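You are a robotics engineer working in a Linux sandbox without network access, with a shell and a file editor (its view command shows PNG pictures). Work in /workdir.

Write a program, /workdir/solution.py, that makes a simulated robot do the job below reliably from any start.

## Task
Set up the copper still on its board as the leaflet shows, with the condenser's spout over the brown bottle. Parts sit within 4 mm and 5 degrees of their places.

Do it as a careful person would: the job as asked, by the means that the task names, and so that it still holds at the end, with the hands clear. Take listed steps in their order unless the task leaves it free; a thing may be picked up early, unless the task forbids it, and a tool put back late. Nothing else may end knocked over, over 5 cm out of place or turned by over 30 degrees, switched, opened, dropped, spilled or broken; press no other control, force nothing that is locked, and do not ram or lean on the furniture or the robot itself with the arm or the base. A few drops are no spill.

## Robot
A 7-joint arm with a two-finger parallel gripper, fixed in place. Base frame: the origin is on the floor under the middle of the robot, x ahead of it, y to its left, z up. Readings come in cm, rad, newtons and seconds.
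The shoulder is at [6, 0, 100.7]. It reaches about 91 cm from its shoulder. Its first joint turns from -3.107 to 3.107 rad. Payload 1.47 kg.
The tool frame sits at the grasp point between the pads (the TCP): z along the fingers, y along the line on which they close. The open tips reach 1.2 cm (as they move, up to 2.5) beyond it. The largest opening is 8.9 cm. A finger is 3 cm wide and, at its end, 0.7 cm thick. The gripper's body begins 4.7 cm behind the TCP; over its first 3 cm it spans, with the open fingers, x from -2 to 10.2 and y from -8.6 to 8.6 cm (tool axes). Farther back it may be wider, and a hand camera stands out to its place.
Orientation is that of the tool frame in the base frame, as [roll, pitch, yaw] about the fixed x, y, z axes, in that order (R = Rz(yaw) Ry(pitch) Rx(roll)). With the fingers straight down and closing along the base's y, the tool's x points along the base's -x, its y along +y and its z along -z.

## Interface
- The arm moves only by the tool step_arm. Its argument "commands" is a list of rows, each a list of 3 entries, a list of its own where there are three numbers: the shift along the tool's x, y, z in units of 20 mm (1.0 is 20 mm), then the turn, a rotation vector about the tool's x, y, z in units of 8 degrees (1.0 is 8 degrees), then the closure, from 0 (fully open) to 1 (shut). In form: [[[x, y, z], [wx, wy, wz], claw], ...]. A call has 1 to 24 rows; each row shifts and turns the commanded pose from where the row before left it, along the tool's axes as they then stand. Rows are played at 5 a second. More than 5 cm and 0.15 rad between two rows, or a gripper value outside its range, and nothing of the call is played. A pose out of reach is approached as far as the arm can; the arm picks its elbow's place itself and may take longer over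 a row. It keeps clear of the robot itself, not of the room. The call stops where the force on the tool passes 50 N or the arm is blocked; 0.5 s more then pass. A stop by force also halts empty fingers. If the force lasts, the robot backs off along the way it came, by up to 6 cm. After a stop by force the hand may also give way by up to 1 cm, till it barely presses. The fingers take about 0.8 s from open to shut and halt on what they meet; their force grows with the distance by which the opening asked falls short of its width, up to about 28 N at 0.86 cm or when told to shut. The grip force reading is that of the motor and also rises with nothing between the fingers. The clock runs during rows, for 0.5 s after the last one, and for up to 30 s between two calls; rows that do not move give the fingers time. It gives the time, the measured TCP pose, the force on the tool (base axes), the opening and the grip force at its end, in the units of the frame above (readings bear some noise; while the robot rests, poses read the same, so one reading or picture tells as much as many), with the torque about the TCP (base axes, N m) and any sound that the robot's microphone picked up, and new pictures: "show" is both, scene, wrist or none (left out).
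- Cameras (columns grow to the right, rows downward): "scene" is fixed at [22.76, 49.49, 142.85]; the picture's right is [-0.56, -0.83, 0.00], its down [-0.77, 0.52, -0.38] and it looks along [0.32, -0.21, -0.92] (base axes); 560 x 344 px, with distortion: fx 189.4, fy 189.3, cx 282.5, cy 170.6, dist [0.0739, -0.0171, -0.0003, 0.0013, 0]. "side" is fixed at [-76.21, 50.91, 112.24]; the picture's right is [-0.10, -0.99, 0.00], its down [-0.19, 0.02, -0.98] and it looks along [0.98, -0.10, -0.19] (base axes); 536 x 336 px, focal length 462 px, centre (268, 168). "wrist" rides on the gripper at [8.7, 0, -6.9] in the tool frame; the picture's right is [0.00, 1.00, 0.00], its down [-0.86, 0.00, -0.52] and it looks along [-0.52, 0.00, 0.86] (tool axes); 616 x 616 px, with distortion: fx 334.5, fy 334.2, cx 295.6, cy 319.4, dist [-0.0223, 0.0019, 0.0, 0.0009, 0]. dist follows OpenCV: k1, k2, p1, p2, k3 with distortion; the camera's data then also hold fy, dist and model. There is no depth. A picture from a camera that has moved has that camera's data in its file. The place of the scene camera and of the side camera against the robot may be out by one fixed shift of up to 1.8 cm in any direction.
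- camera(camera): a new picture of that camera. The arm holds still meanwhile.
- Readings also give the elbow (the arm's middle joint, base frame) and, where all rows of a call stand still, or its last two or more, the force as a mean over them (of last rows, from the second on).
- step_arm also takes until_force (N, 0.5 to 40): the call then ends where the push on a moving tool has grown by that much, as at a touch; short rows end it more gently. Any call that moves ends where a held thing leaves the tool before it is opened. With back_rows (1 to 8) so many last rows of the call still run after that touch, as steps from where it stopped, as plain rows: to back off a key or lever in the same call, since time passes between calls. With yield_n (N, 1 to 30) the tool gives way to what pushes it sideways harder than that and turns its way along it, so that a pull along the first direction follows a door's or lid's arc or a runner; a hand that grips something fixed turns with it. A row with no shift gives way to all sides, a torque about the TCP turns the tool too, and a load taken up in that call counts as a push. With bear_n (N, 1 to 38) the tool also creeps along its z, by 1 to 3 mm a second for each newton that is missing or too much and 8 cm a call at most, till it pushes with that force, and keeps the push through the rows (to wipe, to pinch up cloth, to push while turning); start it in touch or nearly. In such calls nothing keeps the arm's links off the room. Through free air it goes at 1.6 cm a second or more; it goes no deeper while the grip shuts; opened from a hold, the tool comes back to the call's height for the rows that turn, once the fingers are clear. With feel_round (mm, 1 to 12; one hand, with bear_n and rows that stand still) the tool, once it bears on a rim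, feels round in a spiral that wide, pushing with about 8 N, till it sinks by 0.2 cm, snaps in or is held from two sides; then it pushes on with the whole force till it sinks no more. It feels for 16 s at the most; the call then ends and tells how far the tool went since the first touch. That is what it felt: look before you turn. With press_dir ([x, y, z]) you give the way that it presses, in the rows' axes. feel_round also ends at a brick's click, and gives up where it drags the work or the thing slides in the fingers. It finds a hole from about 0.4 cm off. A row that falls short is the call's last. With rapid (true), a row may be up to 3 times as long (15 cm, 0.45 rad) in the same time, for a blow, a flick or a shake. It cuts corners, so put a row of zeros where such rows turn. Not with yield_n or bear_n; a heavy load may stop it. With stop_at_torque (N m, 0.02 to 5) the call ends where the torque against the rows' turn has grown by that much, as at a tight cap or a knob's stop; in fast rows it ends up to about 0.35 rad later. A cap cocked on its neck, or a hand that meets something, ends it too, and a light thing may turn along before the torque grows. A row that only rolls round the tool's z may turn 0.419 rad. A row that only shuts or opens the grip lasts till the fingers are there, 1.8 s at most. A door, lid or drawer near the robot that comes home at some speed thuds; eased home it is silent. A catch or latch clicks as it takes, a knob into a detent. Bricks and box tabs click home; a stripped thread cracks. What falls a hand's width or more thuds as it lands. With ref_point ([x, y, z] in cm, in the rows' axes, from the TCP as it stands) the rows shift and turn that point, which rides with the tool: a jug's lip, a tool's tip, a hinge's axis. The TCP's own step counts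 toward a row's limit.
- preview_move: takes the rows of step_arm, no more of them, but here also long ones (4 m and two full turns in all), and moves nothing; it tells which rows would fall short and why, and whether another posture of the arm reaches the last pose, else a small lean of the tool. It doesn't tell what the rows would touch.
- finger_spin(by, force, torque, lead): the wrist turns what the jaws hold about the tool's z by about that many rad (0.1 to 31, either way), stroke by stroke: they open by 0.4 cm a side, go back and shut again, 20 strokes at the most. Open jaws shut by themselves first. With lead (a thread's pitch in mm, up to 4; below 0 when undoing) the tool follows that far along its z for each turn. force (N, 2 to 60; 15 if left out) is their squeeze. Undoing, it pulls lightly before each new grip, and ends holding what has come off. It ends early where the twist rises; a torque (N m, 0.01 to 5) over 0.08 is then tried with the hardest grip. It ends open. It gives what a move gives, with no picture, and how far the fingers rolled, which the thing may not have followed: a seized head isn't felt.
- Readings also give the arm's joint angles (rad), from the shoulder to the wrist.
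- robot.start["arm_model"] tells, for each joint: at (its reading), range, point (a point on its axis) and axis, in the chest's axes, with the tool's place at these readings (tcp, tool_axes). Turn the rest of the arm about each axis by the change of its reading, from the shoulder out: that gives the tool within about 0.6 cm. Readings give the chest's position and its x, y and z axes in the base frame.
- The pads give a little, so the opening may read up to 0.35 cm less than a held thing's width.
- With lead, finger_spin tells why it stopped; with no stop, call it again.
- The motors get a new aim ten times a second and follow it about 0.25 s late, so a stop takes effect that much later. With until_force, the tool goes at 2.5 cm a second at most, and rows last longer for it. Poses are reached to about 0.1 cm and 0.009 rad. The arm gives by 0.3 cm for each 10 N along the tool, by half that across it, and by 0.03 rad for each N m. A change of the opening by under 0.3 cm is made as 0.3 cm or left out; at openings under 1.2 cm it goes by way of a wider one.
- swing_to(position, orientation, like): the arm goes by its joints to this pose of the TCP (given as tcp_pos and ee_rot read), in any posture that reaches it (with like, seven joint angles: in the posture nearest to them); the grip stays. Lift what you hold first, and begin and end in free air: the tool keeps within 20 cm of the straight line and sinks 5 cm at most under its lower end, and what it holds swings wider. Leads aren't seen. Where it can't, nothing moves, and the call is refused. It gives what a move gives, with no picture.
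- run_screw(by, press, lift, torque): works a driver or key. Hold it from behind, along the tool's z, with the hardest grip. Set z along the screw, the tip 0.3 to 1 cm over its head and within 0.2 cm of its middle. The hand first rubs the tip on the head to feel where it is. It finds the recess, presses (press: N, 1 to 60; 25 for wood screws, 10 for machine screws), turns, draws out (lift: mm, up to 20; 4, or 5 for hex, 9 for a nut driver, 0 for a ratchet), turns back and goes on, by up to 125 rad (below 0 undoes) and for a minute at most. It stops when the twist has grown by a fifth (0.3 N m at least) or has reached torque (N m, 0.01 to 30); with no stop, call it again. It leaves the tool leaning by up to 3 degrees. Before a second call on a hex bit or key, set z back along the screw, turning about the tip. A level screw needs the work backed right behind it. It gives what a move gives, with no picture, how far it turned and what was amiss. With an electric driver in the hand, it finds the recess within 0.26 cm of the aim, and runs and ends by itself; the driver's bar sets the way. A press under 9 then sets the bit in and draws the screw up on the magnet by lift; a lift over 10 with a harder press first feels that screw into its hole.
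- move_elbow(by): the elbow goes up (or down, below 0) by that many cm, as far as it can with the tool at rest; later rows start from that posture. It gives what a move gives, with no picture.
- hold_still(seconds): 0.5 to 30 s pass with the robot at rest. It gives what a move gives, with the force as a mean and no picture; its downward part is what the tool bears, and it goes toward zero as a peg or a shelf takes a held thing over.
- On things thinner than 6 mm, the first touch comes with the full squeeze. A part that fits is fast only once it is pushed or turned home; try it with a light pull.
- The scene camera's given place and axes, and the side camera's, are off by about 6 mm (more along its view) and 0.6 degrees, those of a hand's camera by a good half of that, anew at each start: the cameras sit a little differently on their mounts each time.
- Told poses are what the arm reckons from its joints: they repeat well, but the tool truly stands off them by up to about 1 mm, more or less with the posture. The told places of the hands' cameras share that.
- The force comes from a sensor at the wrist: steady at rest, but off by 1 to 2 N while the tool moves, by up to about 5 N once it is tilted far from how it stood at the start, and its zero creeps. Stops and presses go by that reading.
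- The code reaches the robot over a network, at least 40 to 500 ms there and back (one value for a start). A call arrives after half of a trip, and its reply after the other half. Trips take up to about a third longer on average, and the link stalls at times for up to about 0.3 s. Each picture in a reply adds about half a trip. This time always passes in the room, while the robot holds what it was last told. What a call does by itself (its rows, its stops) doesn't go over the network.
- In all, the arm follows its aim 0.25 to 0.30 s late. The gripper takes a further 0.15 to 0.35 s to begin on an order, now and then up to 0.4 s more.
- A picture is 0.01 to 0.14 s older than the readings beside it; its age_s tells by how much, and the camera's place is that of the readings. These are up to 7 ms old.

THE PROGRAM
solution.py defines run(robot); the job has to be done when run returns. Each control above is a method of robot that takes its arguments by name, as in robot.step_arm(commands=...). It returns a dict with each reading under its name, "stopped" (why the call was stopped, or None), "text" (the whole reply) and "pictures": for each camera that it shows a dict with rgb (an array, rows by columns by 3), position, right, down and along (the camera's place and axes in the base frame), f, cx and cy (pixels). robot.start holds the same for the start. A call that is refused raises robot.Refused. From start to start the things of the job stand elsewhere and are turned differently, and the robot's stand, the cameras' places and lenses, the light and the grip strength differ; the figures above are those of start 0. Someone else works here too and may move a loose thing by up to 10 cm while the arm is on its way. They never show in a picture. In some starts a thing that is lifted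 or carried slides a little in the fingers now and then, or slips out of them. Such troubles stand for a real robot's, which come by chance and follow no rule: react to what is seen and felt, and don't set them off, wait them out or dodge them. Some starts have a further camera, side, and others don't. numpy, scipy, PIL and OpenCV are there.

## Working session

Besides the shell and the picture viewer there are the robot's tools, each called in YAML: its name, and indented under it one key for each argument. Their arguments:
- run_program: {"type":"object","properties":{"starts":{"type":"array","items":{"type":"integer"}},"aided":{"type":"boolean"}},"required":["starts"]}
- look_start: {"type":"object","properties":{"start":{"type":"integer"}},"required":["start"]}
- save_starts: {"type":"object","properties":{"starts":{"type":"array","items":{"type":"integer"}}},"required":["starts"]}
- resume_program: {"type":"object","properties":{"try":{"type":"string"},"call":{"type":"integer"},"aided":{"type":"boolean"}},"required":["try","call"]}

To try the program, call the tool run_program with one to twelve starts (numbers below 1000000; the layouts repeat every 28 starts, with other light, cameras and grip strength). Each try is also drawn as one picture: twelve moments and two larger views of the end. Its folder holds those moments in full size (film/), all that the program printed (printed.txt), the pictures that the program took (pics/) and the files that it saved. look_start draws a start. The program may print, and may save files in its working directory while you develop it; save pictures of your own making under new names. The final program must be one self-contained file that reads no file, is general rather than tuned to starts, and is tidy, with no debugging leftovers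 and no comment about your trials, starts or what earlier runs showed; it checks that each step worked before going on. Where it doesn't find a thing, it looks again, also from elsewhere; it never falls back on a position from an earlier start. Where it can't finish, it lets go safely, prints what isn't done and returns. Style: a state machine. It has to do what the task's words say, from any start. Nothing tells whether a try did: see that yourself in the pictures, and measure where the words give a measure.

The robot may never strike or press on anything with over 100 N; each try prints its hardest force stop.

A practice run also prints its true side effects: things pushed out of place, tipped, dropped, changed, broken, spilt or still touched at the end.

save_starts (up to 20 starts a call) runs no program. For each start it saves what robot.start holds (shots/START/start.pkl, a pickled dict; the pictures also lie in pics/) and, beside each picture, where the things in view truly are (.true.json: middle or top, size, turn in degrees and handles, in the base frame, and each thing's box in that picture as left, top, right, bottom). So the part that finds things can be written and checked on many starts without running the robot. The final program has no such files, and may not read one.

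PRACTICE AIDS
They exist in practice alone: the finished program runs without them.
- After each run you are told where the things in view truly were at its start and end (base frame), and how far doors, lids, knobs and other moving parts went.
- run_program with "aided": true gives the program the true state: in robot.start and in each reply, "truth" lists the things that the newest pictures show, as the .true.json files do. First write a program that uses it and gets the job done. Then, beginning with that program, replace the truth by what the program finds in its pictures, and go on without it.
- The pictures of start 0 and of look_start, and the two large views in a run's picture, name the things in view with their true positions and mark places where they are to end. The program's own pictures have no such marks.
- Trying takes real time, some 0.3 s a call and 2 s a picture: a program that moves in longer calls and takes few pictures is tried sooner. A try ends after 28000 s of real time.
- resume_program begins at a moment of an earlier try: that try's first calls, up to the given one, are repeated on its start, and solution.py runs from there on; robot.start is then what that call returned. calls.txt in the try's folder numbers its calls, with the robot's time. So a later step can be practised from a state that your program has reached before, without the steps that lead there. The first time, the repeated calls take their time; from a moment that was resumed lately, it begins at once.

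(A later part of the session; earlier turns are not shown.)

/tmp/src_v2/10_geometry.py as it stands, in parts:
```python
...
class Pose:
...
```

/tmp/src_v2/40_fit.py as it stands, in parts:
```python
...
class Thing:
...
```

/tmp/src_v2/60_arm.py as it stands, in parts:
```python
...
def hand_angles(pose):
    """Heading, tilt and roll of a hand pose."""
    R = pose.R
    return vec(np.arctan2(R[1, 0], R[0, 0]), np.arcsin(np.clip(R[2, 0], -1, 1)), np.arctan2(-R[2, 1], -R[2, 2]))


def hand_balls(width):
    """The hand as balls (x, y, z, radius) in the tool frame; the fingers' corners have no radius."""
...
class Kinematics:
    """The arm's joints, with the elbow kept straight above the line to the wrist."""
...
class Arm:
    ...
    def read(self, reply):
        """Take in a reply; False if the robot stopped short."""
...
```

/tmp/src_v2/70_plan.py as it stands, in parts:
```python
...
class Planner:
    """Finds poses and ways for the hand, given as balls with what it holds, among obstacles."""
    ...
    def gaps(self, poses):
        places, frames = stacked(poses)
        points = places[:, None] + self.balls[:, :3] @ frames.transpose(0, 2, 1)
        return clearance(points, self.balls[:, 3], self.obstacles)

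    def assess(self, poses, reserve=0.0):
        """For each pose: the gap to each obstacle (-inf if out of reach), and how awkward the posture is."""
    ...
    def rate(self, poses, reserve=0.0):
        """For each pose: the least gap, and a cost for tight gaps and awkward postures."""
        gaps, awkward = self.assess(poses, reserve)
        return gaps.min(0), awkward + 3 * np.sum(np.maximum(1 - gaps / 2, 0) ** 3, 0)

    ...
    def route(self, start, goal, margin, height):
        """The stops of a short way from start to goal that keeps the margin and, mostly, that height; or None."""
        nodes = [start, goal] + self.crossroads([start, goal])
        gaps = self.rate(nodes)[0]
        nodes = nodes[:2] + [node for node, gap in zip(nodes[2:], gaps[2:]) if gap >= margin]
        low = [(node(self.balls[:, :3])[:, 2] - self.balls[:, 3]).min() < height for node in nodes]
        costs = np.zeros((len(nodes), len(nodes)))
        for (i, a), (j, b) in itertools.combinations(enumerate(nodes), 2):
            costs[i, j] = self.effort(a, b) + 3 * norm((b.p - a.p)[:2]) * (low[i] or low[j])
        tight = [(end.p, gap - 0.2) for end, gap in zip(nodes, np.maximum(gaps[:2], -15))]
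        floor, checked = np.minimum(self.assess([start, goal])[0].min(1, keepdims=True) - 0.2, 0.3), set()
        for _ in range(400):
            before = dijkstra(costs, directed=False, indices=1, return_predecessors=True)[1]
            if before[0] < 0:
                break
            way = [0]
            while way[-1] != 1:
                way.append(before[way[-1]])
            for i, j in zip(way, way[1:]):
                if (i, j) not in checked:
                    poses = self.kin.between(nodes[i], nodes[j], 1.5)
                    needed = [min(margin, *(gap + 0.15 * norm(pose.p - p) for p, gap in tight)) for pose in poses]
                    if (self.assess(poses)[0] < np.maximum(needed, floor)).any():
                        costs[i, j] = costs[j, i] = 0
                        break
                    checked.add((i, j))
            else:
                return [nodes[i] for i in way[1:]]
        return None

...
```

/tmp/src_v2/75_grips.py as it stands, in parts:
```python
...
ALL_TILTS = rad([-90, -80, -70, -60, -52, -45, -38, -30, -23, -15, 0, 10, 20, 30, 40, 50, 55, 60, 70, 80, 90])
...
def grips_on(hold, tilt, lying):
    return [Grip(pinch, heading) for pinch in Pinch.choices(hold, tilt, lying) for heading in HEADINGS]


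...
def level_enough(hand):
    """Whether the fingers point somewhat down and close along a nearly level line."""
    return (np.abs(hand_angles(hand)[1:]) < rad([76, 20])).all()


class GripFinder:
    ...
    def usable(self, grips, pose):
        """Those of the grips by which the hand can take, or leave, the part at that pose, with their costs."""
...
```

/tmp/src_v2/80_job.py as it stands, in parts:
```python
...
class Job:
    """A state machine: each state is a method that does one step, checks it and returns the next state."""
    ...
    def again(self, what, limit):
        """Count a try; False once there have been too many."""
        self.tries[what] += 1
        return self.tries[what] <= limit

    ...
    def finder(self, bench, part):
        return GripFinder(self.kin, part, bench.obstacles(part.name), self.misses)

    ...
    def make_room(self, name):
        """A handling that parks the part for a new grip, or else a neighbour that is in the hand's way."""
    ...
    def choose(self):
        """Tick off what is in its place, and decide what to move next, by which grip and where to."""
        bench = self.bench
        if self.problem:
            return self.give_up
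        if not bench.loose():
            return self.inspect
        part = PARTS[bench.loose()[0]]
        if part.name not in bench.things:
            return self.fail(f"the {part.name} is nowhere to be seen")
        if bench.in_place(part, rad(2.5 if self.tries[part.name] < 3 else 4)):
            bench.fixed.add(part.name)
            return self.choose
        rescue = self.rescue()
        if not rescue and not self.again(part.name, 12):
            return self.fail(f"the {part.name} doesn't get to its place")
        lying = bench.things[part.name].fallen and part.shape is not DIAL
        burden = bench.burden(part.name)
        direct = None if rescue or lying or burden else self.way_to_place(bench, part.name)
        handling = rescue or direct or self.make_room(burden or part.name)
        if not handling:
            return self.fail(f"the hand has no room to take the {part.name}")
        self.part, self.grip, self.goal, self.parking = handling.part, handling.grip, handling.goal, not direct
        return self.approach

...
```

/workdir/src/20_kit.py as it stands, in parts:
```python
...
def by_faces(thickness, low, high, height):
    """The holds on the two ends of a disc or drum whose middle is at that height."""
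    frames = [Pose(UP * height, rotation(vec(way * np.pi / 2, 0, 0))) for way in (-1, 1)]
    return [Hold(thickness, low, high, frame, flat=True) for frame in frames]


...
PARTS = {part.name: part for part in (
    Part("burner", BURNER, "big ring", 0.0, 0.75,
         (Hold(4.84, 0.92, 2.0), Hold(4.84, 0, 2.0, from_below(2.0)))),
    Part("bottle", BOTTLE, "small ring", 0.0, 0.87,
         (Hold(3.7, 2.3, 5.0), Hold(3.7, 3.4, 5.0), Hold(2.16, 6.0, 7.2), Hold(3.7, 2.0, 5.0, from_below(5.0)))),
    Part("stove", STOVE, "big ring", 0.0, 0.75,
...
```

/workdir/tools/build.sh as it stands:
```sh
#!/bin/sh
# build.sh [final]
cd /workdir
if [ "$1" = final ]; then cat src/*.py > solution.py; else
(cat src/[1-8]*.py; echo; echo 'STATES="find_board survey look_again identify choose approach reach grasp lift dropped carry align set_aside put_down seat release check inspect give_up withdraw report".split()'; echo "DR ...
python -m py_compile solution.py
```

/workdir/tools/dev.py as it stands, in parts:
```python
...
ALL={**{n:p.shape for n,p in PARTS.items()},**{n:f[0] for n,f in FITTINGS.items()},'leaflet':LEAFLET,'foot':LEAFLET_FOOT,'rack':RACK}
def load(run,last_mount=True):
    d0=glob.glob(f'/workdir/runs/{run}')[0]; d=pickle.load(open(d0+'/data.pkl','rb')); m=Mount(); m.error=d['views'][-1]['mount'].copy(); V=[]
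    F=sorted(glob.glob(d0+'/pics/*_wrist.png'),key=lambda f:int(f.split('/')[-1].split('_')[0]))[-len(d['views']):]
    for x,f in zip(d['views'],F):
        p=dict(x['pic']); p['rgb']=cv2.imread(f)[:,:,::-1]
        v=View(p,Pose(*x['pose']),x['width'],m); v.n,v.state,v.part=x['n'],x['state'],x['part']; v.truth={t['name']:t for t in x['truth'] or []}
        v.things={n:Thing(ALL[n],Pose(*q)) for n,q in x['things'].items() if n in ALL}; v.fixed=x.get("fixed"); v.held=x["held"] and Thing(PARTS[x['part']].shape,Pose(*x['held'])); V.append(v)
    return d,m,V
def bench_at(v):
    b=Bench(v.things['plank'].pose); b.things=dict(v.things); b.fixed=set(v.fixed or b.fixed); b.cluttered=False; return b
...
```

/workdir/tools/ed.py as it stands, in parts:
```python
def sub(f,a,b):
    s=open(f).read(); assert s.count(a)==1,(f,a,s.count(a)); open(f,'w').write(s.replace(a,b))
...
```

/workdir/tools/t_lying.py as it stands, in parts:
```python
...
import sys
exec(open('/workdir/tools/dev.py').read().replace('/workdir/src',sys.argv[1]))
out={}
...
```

```bash
cd /workdir; cat > /tmp/p2.py <<'E'
exec(open('/workdir/tools/ed.py').read())
sub('/workdir/src/70_plan.py','''        gaps = self.rate(nodes)[0]
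        nodes = nodes[:2]''','''        gaps = self.rate(nodes)[0]
        if gaps[1] < 0:
            return None
        nodes = nodes[:2]''')
sub('/workdir/src/80_job.py','self.again(part.name, 12)','self.again(part.name, 16)')
E
python /tmp/p2.py; cat > /tmp/e4.py <<'E'
exec(open('/workdir/tools/dev.py').read())
import dataclasses
d,m,V=load('035_start1030'); b=bench_at(V[-1]); b.things={n:Thing(ALL[n],Pose(*q)) for n,q in d['things'].items()}
job=Job.__new__(Job); job.kin=Kinematics(d['start']); job.bench=b; job.tries=Counter(); job.misses=[]; job.vetted={}; job.problem=None
p=PARTS['cup']; PARTS['cup']=p=dataclasses.replace(p,holds=p.holds+tuple(by_faces(6.6,1.0,2.9,3.3)))
pose=b.things['cup'].pose; F=job.finder(b,p)
for hold in p.holds:
    grips=[g for tilt in ([0.0] if hold.flat else ALL_TILTS) for g in grips_on(hold,tilt,not hold.flat)]
    grips=[g for g in grips if level_enough(pose@g.hand)]
    hands=[pose@g.hand for g in grips]
    pl=Planner(job.kin,hand_balls(hold.opening),F.obstacles); gaps=pl.assess(hands)[0]; own=Planner(job.kin,hand_balls(hold.opening),[b.things['cup']]).gaps(hands)[0]
    g=np.minimum(gaps.min(0),own); i=g.argmax(); names=[n for n in b.things if n!='cup']+['table','surr']
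    print(hold.width,hold.flat,len(grips),'usable',len(F.usable(grips,pose)),'best gap %.2f own %.2f'%(g[i],own[i]),names[gaps[:,i].argmin()],np.degrees(hand_angles(hands[i])))
print(job.make_room('cup'))
E
python /tmp/e4.py
```

```text
5.78 False 53 usable 0 best gap -1.21 own 0.80 pot [-35.43  36.33 -12.26]
5.78 False 53 usable 0 best gap -0.50 own 0.80 pot [-37.35  28.49 -11.22]
5.78 False 50 usable 0 best gap -1.51 own -0.17 pot [137.06   1.02 -10.15]
6.6 True 15 usable 0 best gap -0.77 own 0.80 stand [-133.8   -40.14   -1.34]
6.6 True 15 usable 0 best gap -0.77 own 0.80 stand [46.2  40.14  1.34]
None
```

```bash
cd /workdir; tools/build.sh && echo built
```

```text
built
```

run_program:
  starts: [1037]
  aided: true

```text
start 1037: the program ran to its end; ended at 617 s after 329 calls; force stops 0; side effects: none; picture: runs/036_start1037/film.png
truly, at the start (base frame, cm): spirit burner middle [37.9, 18.3, 75.1], turned 3.0 degrees; stove ring middle [46.7, 28.8, 75.8], turned 91.0 degrees; copper pot middle [33.6, 29.1, 76.9], turned -97.0 degrees; herb sieve middle [39.3, -7.6, 74.8], turned 48.0 degrees; herb column middle [56.8, 16.3, 75.6], turned 151.0 degrees; onion head middle [58.8, 26.1, 76.6], turned -102.0 degrees; receiver bottle middle [47.5, -32.1, 76.6], turned 1.0 degrees; condenser cup middle [36.8, -24.4, 76.3], turned 0.0 degrees; cooling coil middle [48.4, -23.7, 77.5], turned 63.0 degrees; swan neck pipe middle [32.8, -0.1, 79.7], turned -90.0 degrees; dial thermometer middle [41.7, 6.1, 74.8], turned 92.0 degrees; kettle lid middle [46.1, -58.5, 112.5], turned to -0.0 degrees (shut 0.0, open 82.0); kettle middle [46.0, -61.3, 102.4], turned -90.0 degrees; kettle base middle [46.0, -58.2, 92.1], turned -90.0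 degrees; kettle switch middle [36.3, -63.7, 94.8], turned to 0.0 degrees (shut 0.0, open 14.0); mug middle [22.0, -62.0, 95.7], turned -90.0 degrees
truly, at the end (base frame, cm): spirit burner middle [48.3, 7.0, 76.7], turned 4.0 degrees; stove ring middle [48.3, 7.1, 77.4], turned 90.0 degrees; copper pot middle [48.3, 7.0, 83.3], turned -97.0 degrees; herb sieve middle [48.3, 7.0, 86.8], turned 39.0 degrees; herb column middle [48.3, 7.0, 88.8], turned 141.0 degrees; onion head middle [48.3, 7.1, 94.0], turned -147.0 degrees; receiver bottle middle [48.2, -11.3, 78.2], turned -128.0 degrees; condenser cup middle [48.4, -6.5, 86.0], turned -90.0 degrees; cooling coil middle [48.5, -4.4, 87.6], turned 62.0 degrees; swan neck pipe middle [48.4, 1.3, 96.4], turned -89.0 degrees; dial thermometer middle [48.3, 5.5, 102.1], turned 52.0 degrees; still leaflet middle [61.6, -11.0, 87.5], turned -90.0 degrees
truly, parts that move: kettle lid turns from 0 (shut) to 82 (open) degrees: -0 at the start, -0 to -0 on the way, -0 at the end; kettle switch turns from 0 (shut) to 14 (open) degrees: 0 at the start, 0 to 0 on the way, 0 at the end
The still is set up.
```

run_program:
  starts: [1040,1041,1042,1043,1044,1045,1046,1047,1048,1049,1050,1051]
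  aided: true

```text
start 1040: the program ran to its end; ended at 656 s after 347 calls; force stops 0; side effects: none; picture: runs/037_start1040/film.png
truly, at the start (base frame, cm): spirit burner middle [23.6, 39.1, 75.1], turned 79.0 degrees; stove ring middle [15.2, 60.5, 75.8], turned -33.0 degrees; copper pot middle [5.8, 52.3, 76.9], turned 40.0 degrees; herb sieve middle [15.2, 42.5, 74.8], turned -82.0 degrees; herb column middle [31.6, 63.5, 75.6], turned 67.0 degrees; onion head middle [21.5, 69.3, 76.6], turned -50.0 degrees; receiver bottle middle [30.4, 32.4, 76.6], turned 81.0 degrees; condenser cup middle [44.3, 13.8, 76.3], turned -74.0 degrees; cooling coil middle [49.2, 27.1, 77.5], turned -139.0 degrees; swan neck pipe middle [23.2, 30.2, 79.7], turned -45.0 degrees; dial thermometer middle [30.9, 15.9, 74.8], turned -105.0 degrees
truly, at the end (base frame, cm): spirit burner middle [29.2, 46.1, 76.7], turned 115.0 degrees; stove ring middle [29.1, 46.2, 77.4], turned -33.0 degrees; copper pot middle [29.2, 46.2, 83.3], turned 40.0 degrees; herb sieve middle [29.2, 46.3, 86.8], turned -102.0 degrees; herb column middle [29.1, 46.1, 88.8], turned 79.0 degrees; onion head middle [29.1, 46.1, 94.0], turned -100.0 degrees; receiver bottle middle [42.1, 33.2, 78.2], turned 4.0 degrees; condenser cup middle [38.8, 36.7, 86.0], turned -43.0 degrees; cooling coil middle [37.4, 38.2, 87.6], turned -140.0 degrees; swan neck pipe middle [33.3, 42.1, 96.4], turned -44.0 degrees; dial thermometer middle [30.2, 45.0, 102.1], turned -102.0 degrees; still leaflet middle [52.1, 42.9, 87.5], turned -46.0 degrees
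truly, parts that move: kettle switch turns from 0 (shut) to 14 (open) degrees: 0 at the start, 0 to 0 on the way, 0 at the end; kettle lid turns from 0 (shut) to 82 (open) degrees: -0 at the start, -0 to -0 on the way, -0 at the end
The still is set up.

start 1041: the program ran to its end; ended at 1149 s after 502 calls; force stops 0; side effects: none; picture: runs/037_start1041/film.png
truly, at the start (base frame, cm): spirit burner middle [46.2, 66.8, 75.1], turned -9.0 degrees; stove ring middle [28.2, 60.0, 75.8], turned -45.0 degrees; copper pot middle [18.8, 51.9, 76.9], turned 143.0 degrees; herb sieve middle [32.1, 45.0, 74.8], turned 153.0 degrees; herb column middle [41.3, 60.5, 75.6], turned -48.0 degrees; onion head middle [36.2, 71.2, 76.6], turned 0.0 degrees; receiver bottle middle [50.2, 27.2, 76.6], turned 133.0 degrees; condenser cup middle [56.5, 16.8, 76.3], turned -17.0 degrees; cooling coil middle [64.1, 23.6, 77.5], turned -103.0 degrees; swan neck pipe middle [37.4, 30.2, 79.7], turned -45.0 degrees; dial thermometer middle [56.2, 28.7, 74.8], turned -48.0 degrees; still leaflet middle [66.9, 42.1, 87.5], turned -47.0 degrees; mug middle [73.5, -21.2, 95.7], turned -45.0 degrees
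truly, at the end (base frame, cm): spirit burner middle [43.4, 46.1, 76.7], turned -87.0 degrees; stove ring middle [43.4, 46.2, 77.4], turned -40.0 degrees; copper pot middle [43.4, 46.1, 83.3], turned 142.0 degrees; herb sieve middle [43.5, 46.2, 86.8], turned 166.0 degrees; herb column middle [43.4, 46.2, 88.8], turned -58.0 degrees; onion head middle [43.4, 46.1, 94.0], turned -106.0 degrees; receiver bottle middle [56.3, 33.2, 78.2], turned -158.0 degrees; condenser cup middle [53.0, 36.6, 86.0], turned -43.0 degrees; cooling coil middle [51.6, 38.1, 87.6], turned -93.0 degrees; swan neck pipe middle [47.6, 42.1, 96.4], turned -45.0 degrees; dial thermometer middle [44.6, 45.0, 102.1], turned 87.0 degrees
truly, parts that move: kettle lid turns from 0 (shut) to 82 (open) degrees: -0 at the start, -0 to -0 on the way, -0 at the end; kettle switch turns from 0 (shut) to 14 (open) degrees: 0 at the start, 0 to 0 on the way, 0 at the end
The still is set up.

start 1042: the program ran to its end; ended at 689 s after 329 calls; force stops 0; side effects: none; picture: runs/037_start1042/film.png
truly, at the start (base frame, cm): spirit burner middle [27.2, 49.8, 75.1], turned -113.0 degrees; stove ring middle [26.8, 66.0, 75.8], turned -39.0 degrees; copper pot middle [17.9, 57.5, 76.9], turned -42.0 degrees; herb sieve middle [41.3, 66.0, 74.8], turned -118.0 degrees; herb column middle [32.6, 56.7, 75.6], turned 35.0 degrees; onion head middle [36.1, 75.7, 76.6], turned -34.0 degrees; receiver bottle middle [62.8, 31.9, 76.6], turned 41.0 degrees; condenser cup middle [53.5, 26.7, 76.3], turned 157.0 degrees; cooling coil middle [70.6, 26.2, 77.5], turned 163.0 degrees; swan neck pipe middle [37.4, 37.3, 79.7], turned -45.0 degrees; dial thermometer middle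 [43.3, 42.4, 74.8], turned 126.0 degrees
truly, at the end (base frame, cm): spirit burner middle [43.3, 53.2, 76.7], turned -110.0 degrees; stove ring middle [43.4, 53.3, 77.4], turned -39.0 degrees; copper pot middle [43.4, 53.3, 83.3], turned -48.0 degrees; herb sieve middle [43.3, 53.3, 86.8], turned -130.0 degrees; herb column middle [43.4, 53.3, 88.8], turned 5.0 degrees; onion head middle [43.3, 53.3, 94.0], turned -74.0 degrees; receiver bottle middle [56.3, 40.3, 78.2], turned 21.0 degrees; condenser cup middle [52.9, 43.8, 86.0], turned -45.0 degrees; cooling coil middle [51.4, 45.2, 87.6], turned -162.0 degrees; swan neck pipe middle [47.4, 49.2, 96.4], turned -45.0 degrees; dial thermometer middle [44.3, 52.2, 102.1], turned 122.0 degrees
truly, parts that move: kettle switch turns from 0 (shut) to 14 (open) degrees: 0 at the start, 0 to 0 on the way, 0 at the end
The still is set up.

start 1043: the program ran to its end; ended at 688 s after 321 calls; force stops 0; side effects: none; picture: runs/037_start1043/film.png
truly, at the start (base frame, cm): spirit burner middle [29.6, 35.9, 75.1], turned -46.0 degrees; stove ring middle [25.3, 55.2, 75.8], turned 40.0 degrees; copper pot middle [17.3, 44.0, 76.9], turned -1.0 degrees; herb sieve middle [45.0, 49.9, 74.8], turned 33.0 degrees; herb column middle [43.2, 58.4, 75.6], turned 136.0 degrees; onion head middle [32.5, 63.1, 76.6], turned 18.0 degrees; receiver bottle middle [64.2, 17.0, 76.6], turned -3.0 degrees; condenser cup middle [58.1, 4.9, 76.3], turned 81.0 degrees; cooling coil middle [40.9, 29.1, 77.5], turned 103.0 degrees; swan neck pipe middle [37.4, 23.1, 79.7], turned -45.0 degrees; dial thermometer middle [49.8, 19.7, 74.8], turned 23.0 degrees; still leaflet middle [67.2, 34.0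, 87.5], turned -44.0 degrees
truly, at the end (base frame, cm): spirit burner middle [43.4, 39.2, 76.7], turned -47.0 degrees; stove ring middle [43.4, 39.2, 77.4], turned 40.0 degrees; copper pot middle [43.4, 39.2, 83.3], turned -1.0 degrees; herb sieve middle [43.4, 39.2, 86.8], turned -36.0 degrees; herb column middle [43.3, 39.2, 88.8], turned 158.0 degrees; onion head middle [43.3, 39.2, 94.0], turned -22.0 degrees; receiver bottle middle [56.3, 26.1, 78.2], turned -23.0 degrees; condenser cup middle [52.9, 29.6, 86.0], turned -45.0 degrees; cooling coil middle [51.4, 31.1, 87.6], turned 102.0 degrees; swan neck pipe middle [47.4, 35.2, 96.4], turned -45.0 degrees; dial thermometer middle [44.3, 38.2, 102.1], turned 28.0 degrees
truly, parts that move: kettle switch turns from 0 (shut) to 14 (open) degrees: 0 at the start, 0 to 0 on the way, 0 at the end
The still is set up.

start 1044: the program ran to its end; ended at 702 s after 320 calls; force stops 0; side effects: none; picture: runs/037_start1044/film.png
truly, at the start (base frame, cm): spirit burner middle [27.4, 30.6, 75.1], turned 105.0 degrees; stove ring middle [23.2, 51.2, 75.8], turned -38.0 degrees; copper pot middle [11.9, 42.4, 76.9], turned -11.0 degrees; herb sieve middle [22.0, 36.0, 74.8], turned -53.0 degrees; herb column middle [43.5, 50.5, 75.6], turned -26.0 degrees; onion head middle [31.9, 58.2, 76.6], turned -146.0 degrees; receiver bottle middle [53.4, 11.8, 76.6], turned -60.0 degrees; condenser cup middle [56.1, 0.6, 76.3], turned -130.0 degrees; cooling coil middle [37.9, 23.5, 77.5], turned -62.0 degrees; swan neck pipe middle [33.8, 19.6, 79.7], turned -45.0 degrees; dial thermometer middle [50.1, 16.5, 74.8], turned -123.0 degrees; still leaflet middle [62.7, 31.2, 87.5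], turned -48.0 degrees
truly, at the end (base frame, cm): spirit burner middle [39.9, 35.6, 76.7], turned 105.0 degrees; stove ring middle [39.8, 35.6, 77.4], turned -38.0 degrees; copper pot middle [39.7, 35.6, 83.3], turned -21.0 degrees; herb sieve middle [39.8, 35.7, 86.8], turned -42.0 degrees; herb column middle [39.7, 35.6, 88.8], turned 24.0 degrees; onion head middle [39.6, 35.5, 94.0], turned 156.0 degrees; receiver bottle middle [52.7, 22.7, 78.2], turned -80.0 degrees; condenser cup middle [49.4, 26.0, 86.0], turned -44.0 degrees; cooling coil middle [47.8, 27.5, 87.6], turned -61.0 degrees; swan neck pipe middle [43.7, 31.5, 96.4], turned -44.0 degrees; dial thermometer middle [40.6, 34.5, 102.1], turned -128.0 degrees; still leaflet middle [62.7, 31.2, 87.5], turned -48.0 degrees
truly, parts that move: kettle lid turns from 0 (shut) to 82 (open) degrees: -0 at the start, -0 to -0 on the way, -0 at the end; kettle switch turns from 0 (shut) to 14 (open) degrees: 0 at the start, 0 to 0 on the way, 0 at the end
The still is set up.

start 1045: the program ran to its end; ended at 755 s after 310 calls; force stops 0; side effects: none; picture: runs/037_start1045/film.png
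truly, at the start (base frame, cm): spirit burner middle [17.6, 40.6, 75.1], turned -111.0 degrees; stove ring middle [15.1, 58.5, 75.8], turned -156.0 degrees; copper pot middle [9.1, 47.2, 76.9], turned -45.0 degrees; herb sieve middle [24.7, 52.7, 74.8], turned -78.0 degrees; herb column middle [34.4, 58.5, 75.6], turned -75.0 degrees; onion head middle [25.2, 65.6, 76.6], turned -40.0 degrees; receiver bottle middle [39.9, 21.4, 76.6], turned 80.0 degrees; condenser cup middle [49.6, 11.1, 76.3], turned 127.0 degrees; cooling coil middle [54.0, 23.2, 77.5], turned -91.0 degrees; swan neck pipe middle [26.8, 26.7, 79.7], turned -45.0 degrees; dial thermometer middle [31.8, 31.7, 74.8], turned 144.0 degrees; still leaflet middle [57.2, 38.2, 87.5], turned -44.0 degrees
truly, at the end (base frame, cm): spirit burner middle [32.7, 42.7, 76.7], turned -111.0 degrees; stove ring middle [32.7, 42.7, 77.4], turned -156.0 degrees; copper pot middle [32.7, 42.8, 83.3], turned -45.0 degrees; herb sieve middle [32.7, 42.8, 86.8], turned -48.0 degrees; herb column middle [32.7, 42.8, 88.8], turned -65.0 degrees; onion head middle [32.6, 42.8, 94.0], turned -90.0 degrees; receiver bottle middle [45.7, 29.7, 78.2], turned 20.0 degrees; condenser cup middle [42.3, 33.2, 86.0], turned -45.0 degrees; cooling coil middle [40.8, 34.7, 87.6], turned -92.0 degrees; swan neck pipe middle [36.7, 38.7, 96.4], turned -45.0 degrees; dial thermometer middle [33.5, 41.7, 102.1], turned 150.0 degrees; still leaflet middle [57.2, 38.2, 87.5], turned -44.0 degrees
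truly, parts that move: kettle switch turns from 0 (shut) to 14 (open) degrees: 0 at the start, 0 to 0 on the way, 0 at the end
The still is set up.

start 1046: the program ran to its end; ended at 685 s after 313 calls; force stops 0; side effects: none; picture: runs/037_start1046/film.png
truly, at the start (base frame, cm): spirit burner middle [19.8, 41.4, 75.1], turned 49.0 degrees; stove ring middle [9.5, 66.4, 75.8], turned -47.0 degrees; copper pot middle [5.8, 50.8, 76.9], turned -26.0 degrees; herb sieve middle [23.8, 62.4, 74.8], turned -162.0 degrees; herb column middle [26.7, 71.9, 75.6], turned 130.0 degrees; onion head middle [17.2, 75.0, 76.6], turned -44.0 degrees; receiver bottle middle [30.8, 33.0, 76.6], turned -44.0 degrees; condenser cup middle [37.7, 13.1, 76.3], turned 166.0 degrees; cooling coil middle [46.1, 23.2, 77.5], turned -106.0 degrees; swan neck pipe middle [19.7, 33.8, 79.7], turned -45.0 degrees; dial thermometer middle [41.5, 31.8, 74.8], turned -71.0 degrees
truly, at the end (base frame, cm): spirit burner middle [25.8, 49.8, 76.7], turned 79.0 degrees; stove ring middle [25.7, 49.8, 77.4], turned -47.0 degrees; copper pot middle [25.7, 49.7, 83.3], turned -26.0 degrees; herb sieve middle [25.6, 49.8, 86.8], turned -162.0 degrees; herb column middle [25.7, 49.8, 88.8], turned 51.0 degrees; onion head middle [25.7, 49.8, 94.0], turned -96.0 degrees; receiver bottle middle [38.6, 36.8, 78.2], turned -14.0 degrees; condenser cup middle [35.3, 40.0, 86.0], turned -46.0 degrees; cooling coil middle [33.9, 41.6, 87.6], turned -106.0 degrees; swan neck pipe middle [29.8, 45.7, 96.4], turned -45.0 degrees; dial thermometer middle [26.8, 48.7, 102.1], turned -76.0 degrees; still leaflet middle [48.1, 46.4, 87.5], turned -45.0 degrees
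truly, parts that move: kettle lid turns from 0 (shut) to 82 (open) degrees: -0 at the start, -0 to -0 on the way, -0 at the end; kettle switch turns from 0 (shut) to 14 (open) degrees: 0 at the start, 0 to 0 on the way, 0 at the end
The still is set up.

start 1047: the program ran to its end; ended at 585 s after 330 calls; force stops 0; side effects: none; picture: runs/037_start1047/film.png
truly, at the start (base frame, cm): spirit burner middle [16.6, 41.4, 75.1], turned -78.0 degrees; stove ring middle [18.4, 63.8, 75.8], turned -44.0 degrees; copper pot middle [9.3, 52.2, 76.9], turned -154.0 degrees; herb sieve middle [31.4, 37.2, 74.8], turned 62.0 degrees; herb column middle [34.7, 61.5, 75.6], turned 20.0 degrees; onion head middle [29.5, 71.1, 76.6], turned -125.0 degrees; receiver bottle middle [53.3, 28.0, 76.6], turned 161.0 degrees; condenser cup middle [40.6, 27.9, 76.3], turned -64.0 degrees; cooling coil middle [51.1, 19.7, 77.5], turned -89.0 degrees; swan neck pipe middle [26.8, 33.8, 79.7], turned -45.0 degrees; dial thermometer middle [40.2, 17.2, 74.8], turned 143.0 degrees; still leaflet middle [57.0, 45.7, 87.5], turned -45.0 degrees
truly, at the end (base frame, cm): spirit burner middle [32.7, 49.7, 76.7], turned -78.0 degrees; stove ring middle [32.8, 49.8, 77.4], turned -44.0 degrees; copper pot middle [32.7, 49.7, 83.3], turned -154.0 degrees; herb sieve middle [32.8, 49.8, 86.8], turned 62.0 degrees; herb column middle [32.7, 49.7, 88.8], turned -30.0 degrees; onion head middle [32.7, 49.7, 94.0], turned -145.0 degrees; receiver bottle middle [45.7, 36.8, 78.2], turned 111.0 degrees; condenser cup middle [42.4, 40.2, 86.0], turned -43.0 degrees; cooling coil middle [40.9, 41.7, 87.6], turned -111.0 degrees; swan neck pipe middle [36.9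, 45.7, 96.4], turned -44.0 degrees; dial thermometer middle [33.8, 48.6, 102.1], turned 148.0 degrees
truly, parts that move: kettle lid turns from 0 (shut) to 82 (open) degrees: -0 at the start, -0 to -0 on the way, -0 at the end; kettle switch turns from 0 (shut) to 14 (open) degrees: 0 at the start, 0 to 0 on the way, 0 at the end
The still is set up.

start 1048: the program ran to its end; ended at 752 s after 343 calls; force stops 0; side effects: none; picture: runs/037_start1048/film.png
truly, at the start (base frame, cm): spirit burner middle [31.9, 29.6, 75.1], turned 121.0 degrees; stove ring middle [24.9, 48.4, 75.8], turned -46.0 degrees; copper pot middle [16.7, 40.7, 76.9], turned -43.0 degrees; herb sieve middle [25.3, 34.5, 74.8], turned -14.0 degrees; herb column middle [42.9, 49.8, 75.6], turned 174.0 degrees; onion head middle [31.2, 60.3, 76.6], turned -41.0 degrees; receiver bottle middle [66.6, 7.5, 76.6], turned 105.0 degrees; condenser cup middle [49.7, 8.8, 76.3], turned 148.0 degrees; cooling coil middle [58.7, 13.7, 77.5], turned -140.0 degrees; swan neck pipe middle [33.8, 19.6, 79.7], turned -45.0 degrees; dial thermometer middle [39.4, 23.7, 74.8], turned 88.0 degrees
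truly, at the end (base frame, cm): spirit burner middle [39.8, 35.5, 76.7], turned 150.0 degrees; stove ring middle [39.8, 35.6, 77.4], turned -45.0 degrees; copper pot middle [39.7, 35.6, 83.3], turned -43.0 degrees; herb sieve middle [39.9, 35.6, 86.8], turned -54.0 degrees; herb column middle [39.6, 35.5, 88.8], turned -137.0 degrees; onion head middle [39.6, 35.5, 94.0], turned -111.0 degrees; receiver bottle middle [52.8, 22.6, 78.2], turned -44.0 degrees; condenser cup middle [49.5, 26.1, 86.0], turned -44.0 degrees; cooling coil middle [48.0, 27.5, 87.6], turned -140.0 degrees; swan neck pipe middle [43.8, 31.5, 96.4], turned -44.0 degrees; dial thermometer middle [40.7, 34.5, 102.1], turned 55.0 degrees
truly, parts that move: kettle switch turns from 0 (shut) to 14 (open) degrees: 0 at the start, 0 to 0 on the way, 0 at the end; top sink unit drawer slides from 0 (shut) to 475 (open) mm: 0 at the start, 0 to 0 on the way, 0 at the end
The still is set up.

start 1049: the program ran to its end; ended at 562 s after 307 calls; force stops 0; side effects: none; picture: runs/037_start1049/film.png
truly, at the start (base frame, cm): spirit burner middle [32.0, 5.5, 75.1], turned 36.0 degrees; stove ring middle [48.6, 18.1, 75.8], turned -89.0 degrees; copper pot middle [32.8, 19.4, 76.9], turned 180.0 degrees; herb sieve middle [39.9, 9.5, 74.8], turned -89.0 degrees; herb column middle [56.5, 7.7, 75.6], turned 17.0 degrees; onion head middle [59.7, 16.9, 76.6], turned -86.0 degrees; receiver bottle middle [44.7, -30.9, 76.6], turned -7.0 degrees; condenser cup middle [34.6, -35.8, 76.3], turned -172.0 degrees; cooling coil middle [36.2, -26.3, 77.5], turned -130.0 degrees; swan neck pipe middle [32.8, -10.1, 79.7], turned -90.0 degrees; dial thermometer middle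 [41.8, 1.1, 74.8], turned -30.0 degrees; kettle lid middle [46.1, -68.5, 112.5], turned to -0.0 degrees (shut 0.0, open 82.0); kettle middle [46.0, -71.3, 102.4], turned -90.0 degrees; kettle base middle [46.0, -68.2, 92.1], turned -90.0 degrees; mug middle [22.0, -72.0, 95.7], turned -90.0 degrees; still leaflet middle [62.0, -23.0, 87.5], turned -90.0 degrees
truly, at the end (base frame, cm): spirit burner middle [48.3, -2.9, 76.7], turned 36.0 degrees; stove ring middle [48.4, -3.0, 77.4], turned -109.0 degrees; copper pot middle [48.4, -2.9, 83.3], turned -179.0 degrees; herb sieve middle [48.5, -3.0, 86.8], turned -79.0 degrees; herb column middle [48.5, -2.9, 88.8], turned 7.0 degrees; onion head middle [48.5, -2.9, 94.0], turned -156.0 degrees; receiver bottle middle [48.4, -21.3, 78.2], turned -10.0 degrees; condenser cup middle [48.3, -16.6, 86.0], turned -91.0 degrees; cooling coil middle [48.4, -14.4, 87.6], turned -130.0 degrees; swan neck pipe middle [48.4, -8.6, 96.4], turned -91.0 degrees; dial thermometer middle [48.4, -4.4, 102.1], turned -130.0 degrees; still leaflet middle [62.0, -23.0, 87.5], turned -90.0 degrees
truly, parts that move: kettle lid turns from 0 (shut) to 82 (open) degrees: -0 at the start, -0 to -0 on the way, -0 at the end; kettle switch turns from 0 (shut) to 14 (open) degrees: 0 at the start, 0 to 0 on the way, 0 at the end
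The still is set up.

start 1050: the simulator could not run this start; take another

start 1051: the program ran to its end; ended at 695 s after 337 calls; force stops 0; side effects: none; picture: runs/037_start1051/film.png
truly, at the start (base frame, cm): spirit burner middle [39.6, 4.1, 75.1], turned 85.0 degrees; stove ring middle [47.3, 27.5, 75.8], turned -90.0 degrees; copper pot middle [34.4, 28.6, 76.9], turned -142.0 degrees; herb sieve middle [45.5, 18.5, 74.8], turned 94.0 degrees; herb column middle [56.5, 15.9, 75.6], turned 37.0 degrees; onion head middle [59.8, 31.7, 76.6], turned 175.0 degrees; receiver bottle middle [49.1, -33.5, 76.6], turned -58.0 degrees; condenser cup middle [38.8, -20.5, 76.3], turned 12.0 degrees; cooling coil middle [34.8, -30.1, 77.5], turned -27.0 degrees; swan neck pipe middle [32.8, -0.1, 79.7], turned -90.0 degrees; dial thermometer middle [39.3, 15.3, 74.8], turned -126.0 degrees; still leaflet middle [62.7, -13.0, 87.5], turned -90.0 degrees
truly, at the end (base frame, cm): spirit burner middle [48.2, 7.0, 76.7], turned 112.0 degrees; stove ring middle [48.3, 7.0, 77.4], turned -90.0 degrees; copper pot middle [48.3, 7.0, 83.3], turned -141.0 degrees; herb sieve middle [48.3, 7.1, 86.8], turned 74.0 degrees; herb column middle [48.2, 7.0, 88.8], turned 36.0 degrees; onion head middle [48.1, 7.0, 94.0], turned 115.0 degrees; receiver bottle middle [48.2, -11.3, 78.2], turned 162.0 degrees; condenser cup middle [48.3, -6.6, 86.0], turned -90.0 degrees; cooling coil middle [48.4, -4.5, 87.6], turned 41.0 degrees; swan neck pipe middle [48.2, 1.3, 96.4], turned -89.0 degrees; dial thermometer middle [48.1, 5.5, 102.1], turned -120.0 degrees; still leaflet middle [62.7, -13.0, 87.5], turned -90.0 degrees
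truly, parts that move: kettle lid turns from 0 (shut) to 82 (open) degrees: -0 at the start, -0 to -0 on the way, -0 at the end; kettle switch turns from 0 (shut) to 14 (open) degrees: 0 at the start, 0 to 0 on the way, 0 at the end
The still is set up.
```

```bash
cd /workdir; python tools/brief.py 037 22 | cut -c1-170; python tools/t_ends.py '037' 2>&1 | tail -16; ls runs/037_start1050 2>&1 | head
```

```text
== 037_start1040 calls 347 t 656 swings 21 The still is set up.
62 bottle approach>look_again  missing ['bottle']
== 037_start1041 calls 502 t 1149 swings 23 The still is set up.
22  identify>survey missing ['bottle'] fallen []
155 sieve align>seat refit [-0.17 -0.01  0.31] sieve lean 1 err [ 0.06 -0.18  0.01] tilt 1 yaw -109
#202 off [ 1.09  2.7  -1.73] F [ 0.5  0.1 -0.2] w 5.75 foot 8.11 | the held thing left the tool
213 head identify>choose missing [] fallen [('head', 67)]
213 head choose>approach head PARK>0 h1 t70 hand [108.   4. -13.]
222 head approach>choose head lean 66 err [ 1.48 -3.17  3.25] tilt 66 yaw 124 at [ 6.84 31.18  2.28]
222 head choose>approach head PARK>0 h1 t70 hand [109.   4. -14.]
#243 until 4.0 off [0.06 0.11 1.18] F [0.3 0.3 0.5] w 6.83 foot 0.18 | touch
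#364 off [ 0.13 -0.01  0.12] F [0.3 0.  1. ] w 1.89 foot 9.46 | the held thing left the tool
387 thermometer identify>survey missing ['thermometer'] fallen []
408 thermometer identify>choose missing [] fallen [('thermometer', 180)]
408 thermometer choose>approach thermometer PARK>90 h5 t20 hand [95. 20. -0.]
412 thermometer approach>choose thermometer lean 173 err [0.04 0.22 4.11] tilt 180 yaw -148 at [  2.98 -15.91   4.14]
412 thermometer choose>approach thermometer PARK>90 h5 t30 hand [105.  23.  -1.]
423 thermometer reach>look_again  missing ['thermometer']
434 thermometer identify>choose missing [] fallen [('thermometer', 172)]
434 thermometer choose>approach thermometer PARK>90 h5 t30 hand [134.  24.  -6.]
#453 until 4.0 off [0.02 0.05 0.96] F [0.1 0.4 1.4] w 0.39 foot 1.41 | touch
465 thermometer check>choose thermometer lean 92 err [-1.62  0.34  2.29] tilt 92 yaw 178 at [-15.49  30.41   1.72]
485 thermometer align>seat refit [-0.19  0.    0.32] thermometer lean 0 err [ 0.23 -0.08 -0.16] tilt 1 yaw -157
== 037_start1042 calls 329 t 688 swings 10 The still is set up.
42 burner align>seat refit [0.03 0.03 0.31] burner lean 1 err [0.   0.03 0.03] tilt 0 yaw 155
66 bottle align>seat refit [-0.12  0.03  0.17] bottle lean 0 err [-0.28  0.2  -0.16] tilt 0 yaw 4
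#106 until 4.0 off [-0.04 -0.03  0.55] F [ 0.1 -0.9  0.4] w 7.31  | touch
107 pot reach>look_again  missing ['pot']
157 sieve align>seat refit [-0.16 -0.01 -0.18] sieve lean 0 err [0.11 0.   0.27] tilt 4 yaw 165
   cup touches 10.06 10.08 9.66
263 coil align>seat refit [ 0.22  0.02 -0.18] coil lean 1 err [0.02 0.07 0.35] tilt 2 yaw -123
314 thermometer align>seat refit [0.07 0.01 0.19] thermometer lean 0 err [0.02 0.16 0.27] tilt 0 yaw -82
== 037_start1043 calls 321 t 688 swings 12 The still is set up.
#142 until 4.0 off [-1.64 -0.7   1.61] F [ 0.  -0.4  0. ] w 7.25  | touch
143 column reach>look_again  missing ['column']
224 cup align>seat refit [-0.21  0.03 -0.02] cup lean 1 err [-0.15  0.    0.08] tilt 0 yaw -0
252 coil align>seat refit [-0.32  0.03  1.27] coil lean 0 err [-0.09 -0.02  0.04] tilt 0 yaw -56
== 037_start1044 calls 320 t 702 swings 17 The still is set up.
150 column approach>choose column lean 0 err [-0.15  0.06 -0.02] tilt 0 yaw 71 at [13.27 15.26  0.  ]
305 thermometer align>seat refit [ 0.05 -0.    0.09] thermometer lean 0 err [-0.13  0.04 -0.06] tilt 3 yaw 168
== 037_start1045 calls 310 t 755 swings 14 The still is set up.
== 037_start1046 calls 313 t 684 swings 16 The still is set up.
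== 037_start1047 calls 330 t 585 swings 16 The still is set up.
66 bottle seat>release refit [-0.05 -0.02  0.38] off [0.02 0.05 0.02]
#238 off [ 4.31 -5.67 -3.61] F [ 0.2 -0.2 -0.2] w 0.83 foot 14.69 | heard: thud / the held thing left the tool
== 037_start1048 calls 343 t 752 swings 20 The still is set up.
44 burner align>seat refit [0.07 0.03 0.74] burner lean 0 err [-0.07 -0.02  0.04] tilt 0 yaw -74
68 bottle align>seat refit [-0.26  0.07  0.02] bottle lean 1 err [-0.22  0.06 -0.08] tilt 0 yaw -60
214 cup align>seat refit [-0.23 -0.04  0.37] cup lean 0 err [ 0.02 -0.11 -0.02] tilt 0 yaw 6
== 037_start1049 calls 307 t 562 swings 15 The still is set up.
59 bottle align>seat refit [-0.17 -0.04  0.02] bottle lean 0 err [ 0.07  0.22 -0.06] tilt 0 yaw 7
== 037_start1050 calls 23 t 44 swings 3 
== 037_start1051 calls 337 t 695 swings 19 The still is set up.
39 burner align>seat refit [ 0.19 -0.02  0.29] burner lean 0 err [-0.17 -0.02  0.05] tilt 0 yaw -82
62 bottle align>seat refit [-0.21  0.03  0.03] bottle lean 0 err [-0.14  0.21 -0.18] tilt 0 yaw 58
   bottle touches 1.96 1.99 1.64
#240 off [ 0.03 -0.08  0.  ] F [-0.2  0.2 -0.4] w 0.84 foot 4.76 | the held thing left the tool
322 thermometer align>seat refit [-0.08 -0.   -0.11] thermometer lean 0 err [-0.1  -0.02 -0.09] tilt 1 yaw 120
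cup          mean [ 0.03 -4.12] sd [0.05 0.08] max dev 0.19 max |x| 0.16 tilt 0 est-true [-0.05 -0.01]
coil         mean [ 0.08 -4.07] sd [0.06 0.09] max dev 0.16 max |x| 0.20 tilt 0 est-true [-0.07 -0.03]
pipe         mean [-0.01  7.46] sd [0.12 0.1 ] max dev 0.25 max |x| 0.20 tilt 0 est-true [-0.06 -0.01]
thermometer  mean [-0.05  5.93] sd [0.1  0.14] max dev 0.28 max |x| 0.20 tilt 0 est-true [-0.05 -0.01]
037_start1040 [ 0.2  -4.08] [0.14 0.  ] (np.float64(-185.0), 0) [-0.04 -4.18]
037_start1041 [ 0.13 -4.15] [0.14 0.  ] (np.float64(-138.0), 0) [ 0.09 -4.36]
037_start1042 [-0.01 -4.01] [-0.07  0.  ] (np.float64(-207.0), 0) [-0.07 -3.96]
037_start1043 [ 0.06 -3.94] [0.   0.07] (np.float64(57.0), 0) [ 0.1  -3.81]
037_start1044 [-0.01 -4.01] [-0.03  0.14] (np.float64(-106.0), 0) [-0.08 -3.94]
037_start1045 [ 0.06 -3.94] [0.   0.07] (np.float64(-137.0), 0) [-0.02 -4.05]
037_start1046 [ 0.06 -4.23] [0.11 0.07] (np.float64(-151.0), 0) [-0.01 -4.36]
037_start1047 [ 0.06 -4.08] [0.07 0.07] (np.float64(-156.0), 0) [-0.01 -4.1 ]
037_start1048 [ 0.13 -4.15] [-0.03  0.  ] (np.float64(-185.0), 0) [ 0.05 -4.11]
037_start1049 [ 0.1 -4. ] [0.06 0.15] (np.float64(-130.0), 0) [ 0.16 -4.06]
037_start1051 [ 0.1 -4.1] [0.1  0.05] (np.float64(41.0), 0) [-0.1  -4.13]
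[2, 2, 0, 0, 1, 0, -1, 2, 1, -1, 0] [1, 0, 0, 0, 1, 0, 0, 1, 1, -1, 1]
log.txt
pics
printed.txt
solution.py
```

```bash
cd /workdir; cat runs/037_start1050/log.txt runs/037_start1050/printed.txt; ls -la runs/037_start1050 runs/037_start1050/pics | head -50; free -m; df -h /workdir /tmp; du -sh runs; ulimit -a | grep -i mem; cat /sys/fs/cgroup/memory.max /sys/fs/cgroup/memory.peak /sys/fs/cgroup/memory.events 2>/dev/null
```

```text
   7    11s find_board cpu  3.6 -> survey 
    #14 swing [ 0.77 -0.42  0.36] -> [ 1.2  -0.39 -0.03]
    #17 swing [ 1.26  0.07 -0.36] -> [ 1.01  0.06 -0.1 ]
  23    44s survey    cpu  6.6 -> identify 
  23    44s identify  cpu 15.0 -> choose missing [] fallen []
  23    44s choose    cpu  2.0 -> approach burner h0 t0 hand [105.   0.  -0.]
    #26 swing [0.97 0.52 0.33] -> [1.19 0.5  0.05]
runs/037_start1050:
total 140
drwxr-xr-x   4 agent agent   4096 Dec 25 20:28 .
drwxr-xr-x 139 agent agent   4096 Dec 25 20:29 ..
drwxr-xr-x   2 agent agent   4096 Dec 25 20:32 .link
-rw-r--r--   1 agent agent    392 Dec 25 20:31 log.txt
drwxr-xr-x   2 agent agent   4096 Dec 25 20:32 pics
-rw-r--r--   1 agent agent      0 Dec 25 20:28 printed.txt
-rw-r--r--   1 agent agent 120616 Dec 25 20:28 solution.py

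runs/037_start1050/pics:
total 7016
drwxr-xr-x 2 agent agent   4096 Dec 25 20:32 .
drwxr-xr-x 4 agent agent   4096 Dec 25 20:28 ..
-rw-r--r-- 1 agent agent    272 Jan  1  1970 000_scene.json
-rw-r--r-- 1 agent agent 292183 Jan  1  1970 000_scene.png
-rw-r--r-- 1 agent agent    196 Jan  1  1970 000_side.json
-rw-r--r-- 1 agent agent 292668 Jan  1  1970 000_side.png
-rw-r--r-- 1 agent agent    270 Jan  1  1970 000_wrist.json
-rw-r--r-- 1 agent agent 495162 Jan  1  1970 000_wrist.png
-rw-r--r-- 1 agent agent    272 Jan  1  1970 004_wrist.json
-rw-r--r-- 1 agent agent 486360 Jan  1  1970 004_wrist.png
-rw-r--r-- 1 agent agent    272 Jan  1  1970 006_wrist.json
-rw-r--r-- 1 agent agent 492199 Jan  1  1970 006_wrist.png
-rw-r--r-- 1 agent agent    272 Jan  1  1970 009_wrist.json
-rw-r--r-- 1 agent agent 508272 Jan  1  1970 009_wrist.png
-rw-r--r-- 1 agent agent    275 Jan  1  1970 012_wrist.json
-rw-r--r-- 1 agent agent 494501 Jan  1  1970 012_wrist.png
-rw-r--r-- 1 agent agent    274 Jan  1  1970 014_wrist.json
-rw-r--r-- 1 agent agent 497442 Jan  1  1970 014_wrist.png
-rw-r--r-- 1 agent agent    274 Jan  1  1970 017_wrist.json
-rw-r--r-- 1 agent agent 492810 Jan  1  1970 017_wrist.png
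-rw-r--r-- 1 agent agent    272 Jan  1  1970 021_wrist.json
-rw-r--r-- 1 agent agent 523451 Jan  1  1970 021_wrist.png
-rw-r--r-- 1 agent agent    270 Jan  1  1970 024_wrist.json
-rw-r--r-- 1 agent agent 508941 Jan  1  1970 024_wrist.png
-rw-r--r-- 1 agent agent    273 Jan  1  1970 027_wrist.json
-rw-r--r-- 1 agent agent 495355 Jan  1  1970 027_wrist.png
-rw-r--r-- 1 agent agent    272 Jan  1  1970 030_wrist.json
-rw-r--r-- 1 agent agent 519696 Jan  1  1970 030_wrist.png
-rw-r--r-- 1 agent agent    272 Jan  1  1970 033_wrist.json
-rw-r--r-- 1 agent agent 486958 Jan  1  1970 033_wrist.png
-rw-r--r-- 1 agent agent    271 Jan  1  1970 038_wrist.json
-rw-r--r-- 1 agent agent 500612 Jan  1  1970 038_wrist.png
               total        used        free      shared  buff/cache   available
Mem:            3984         369        3326          13         528        3615
Swap:              0           0           0
Filesystem      Size  Used Avail Use% Mounted on
/dev/vda        252G  8.1G   74G  10% /
/dev/vda        252G  8.1G   74G  10% /
6.6G	runs
max locked memory           (kbytes, -l) 8192
max memory size             (kbytes, -m) unlimited
virtual memory              (kbytes, -v) unlimited
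```

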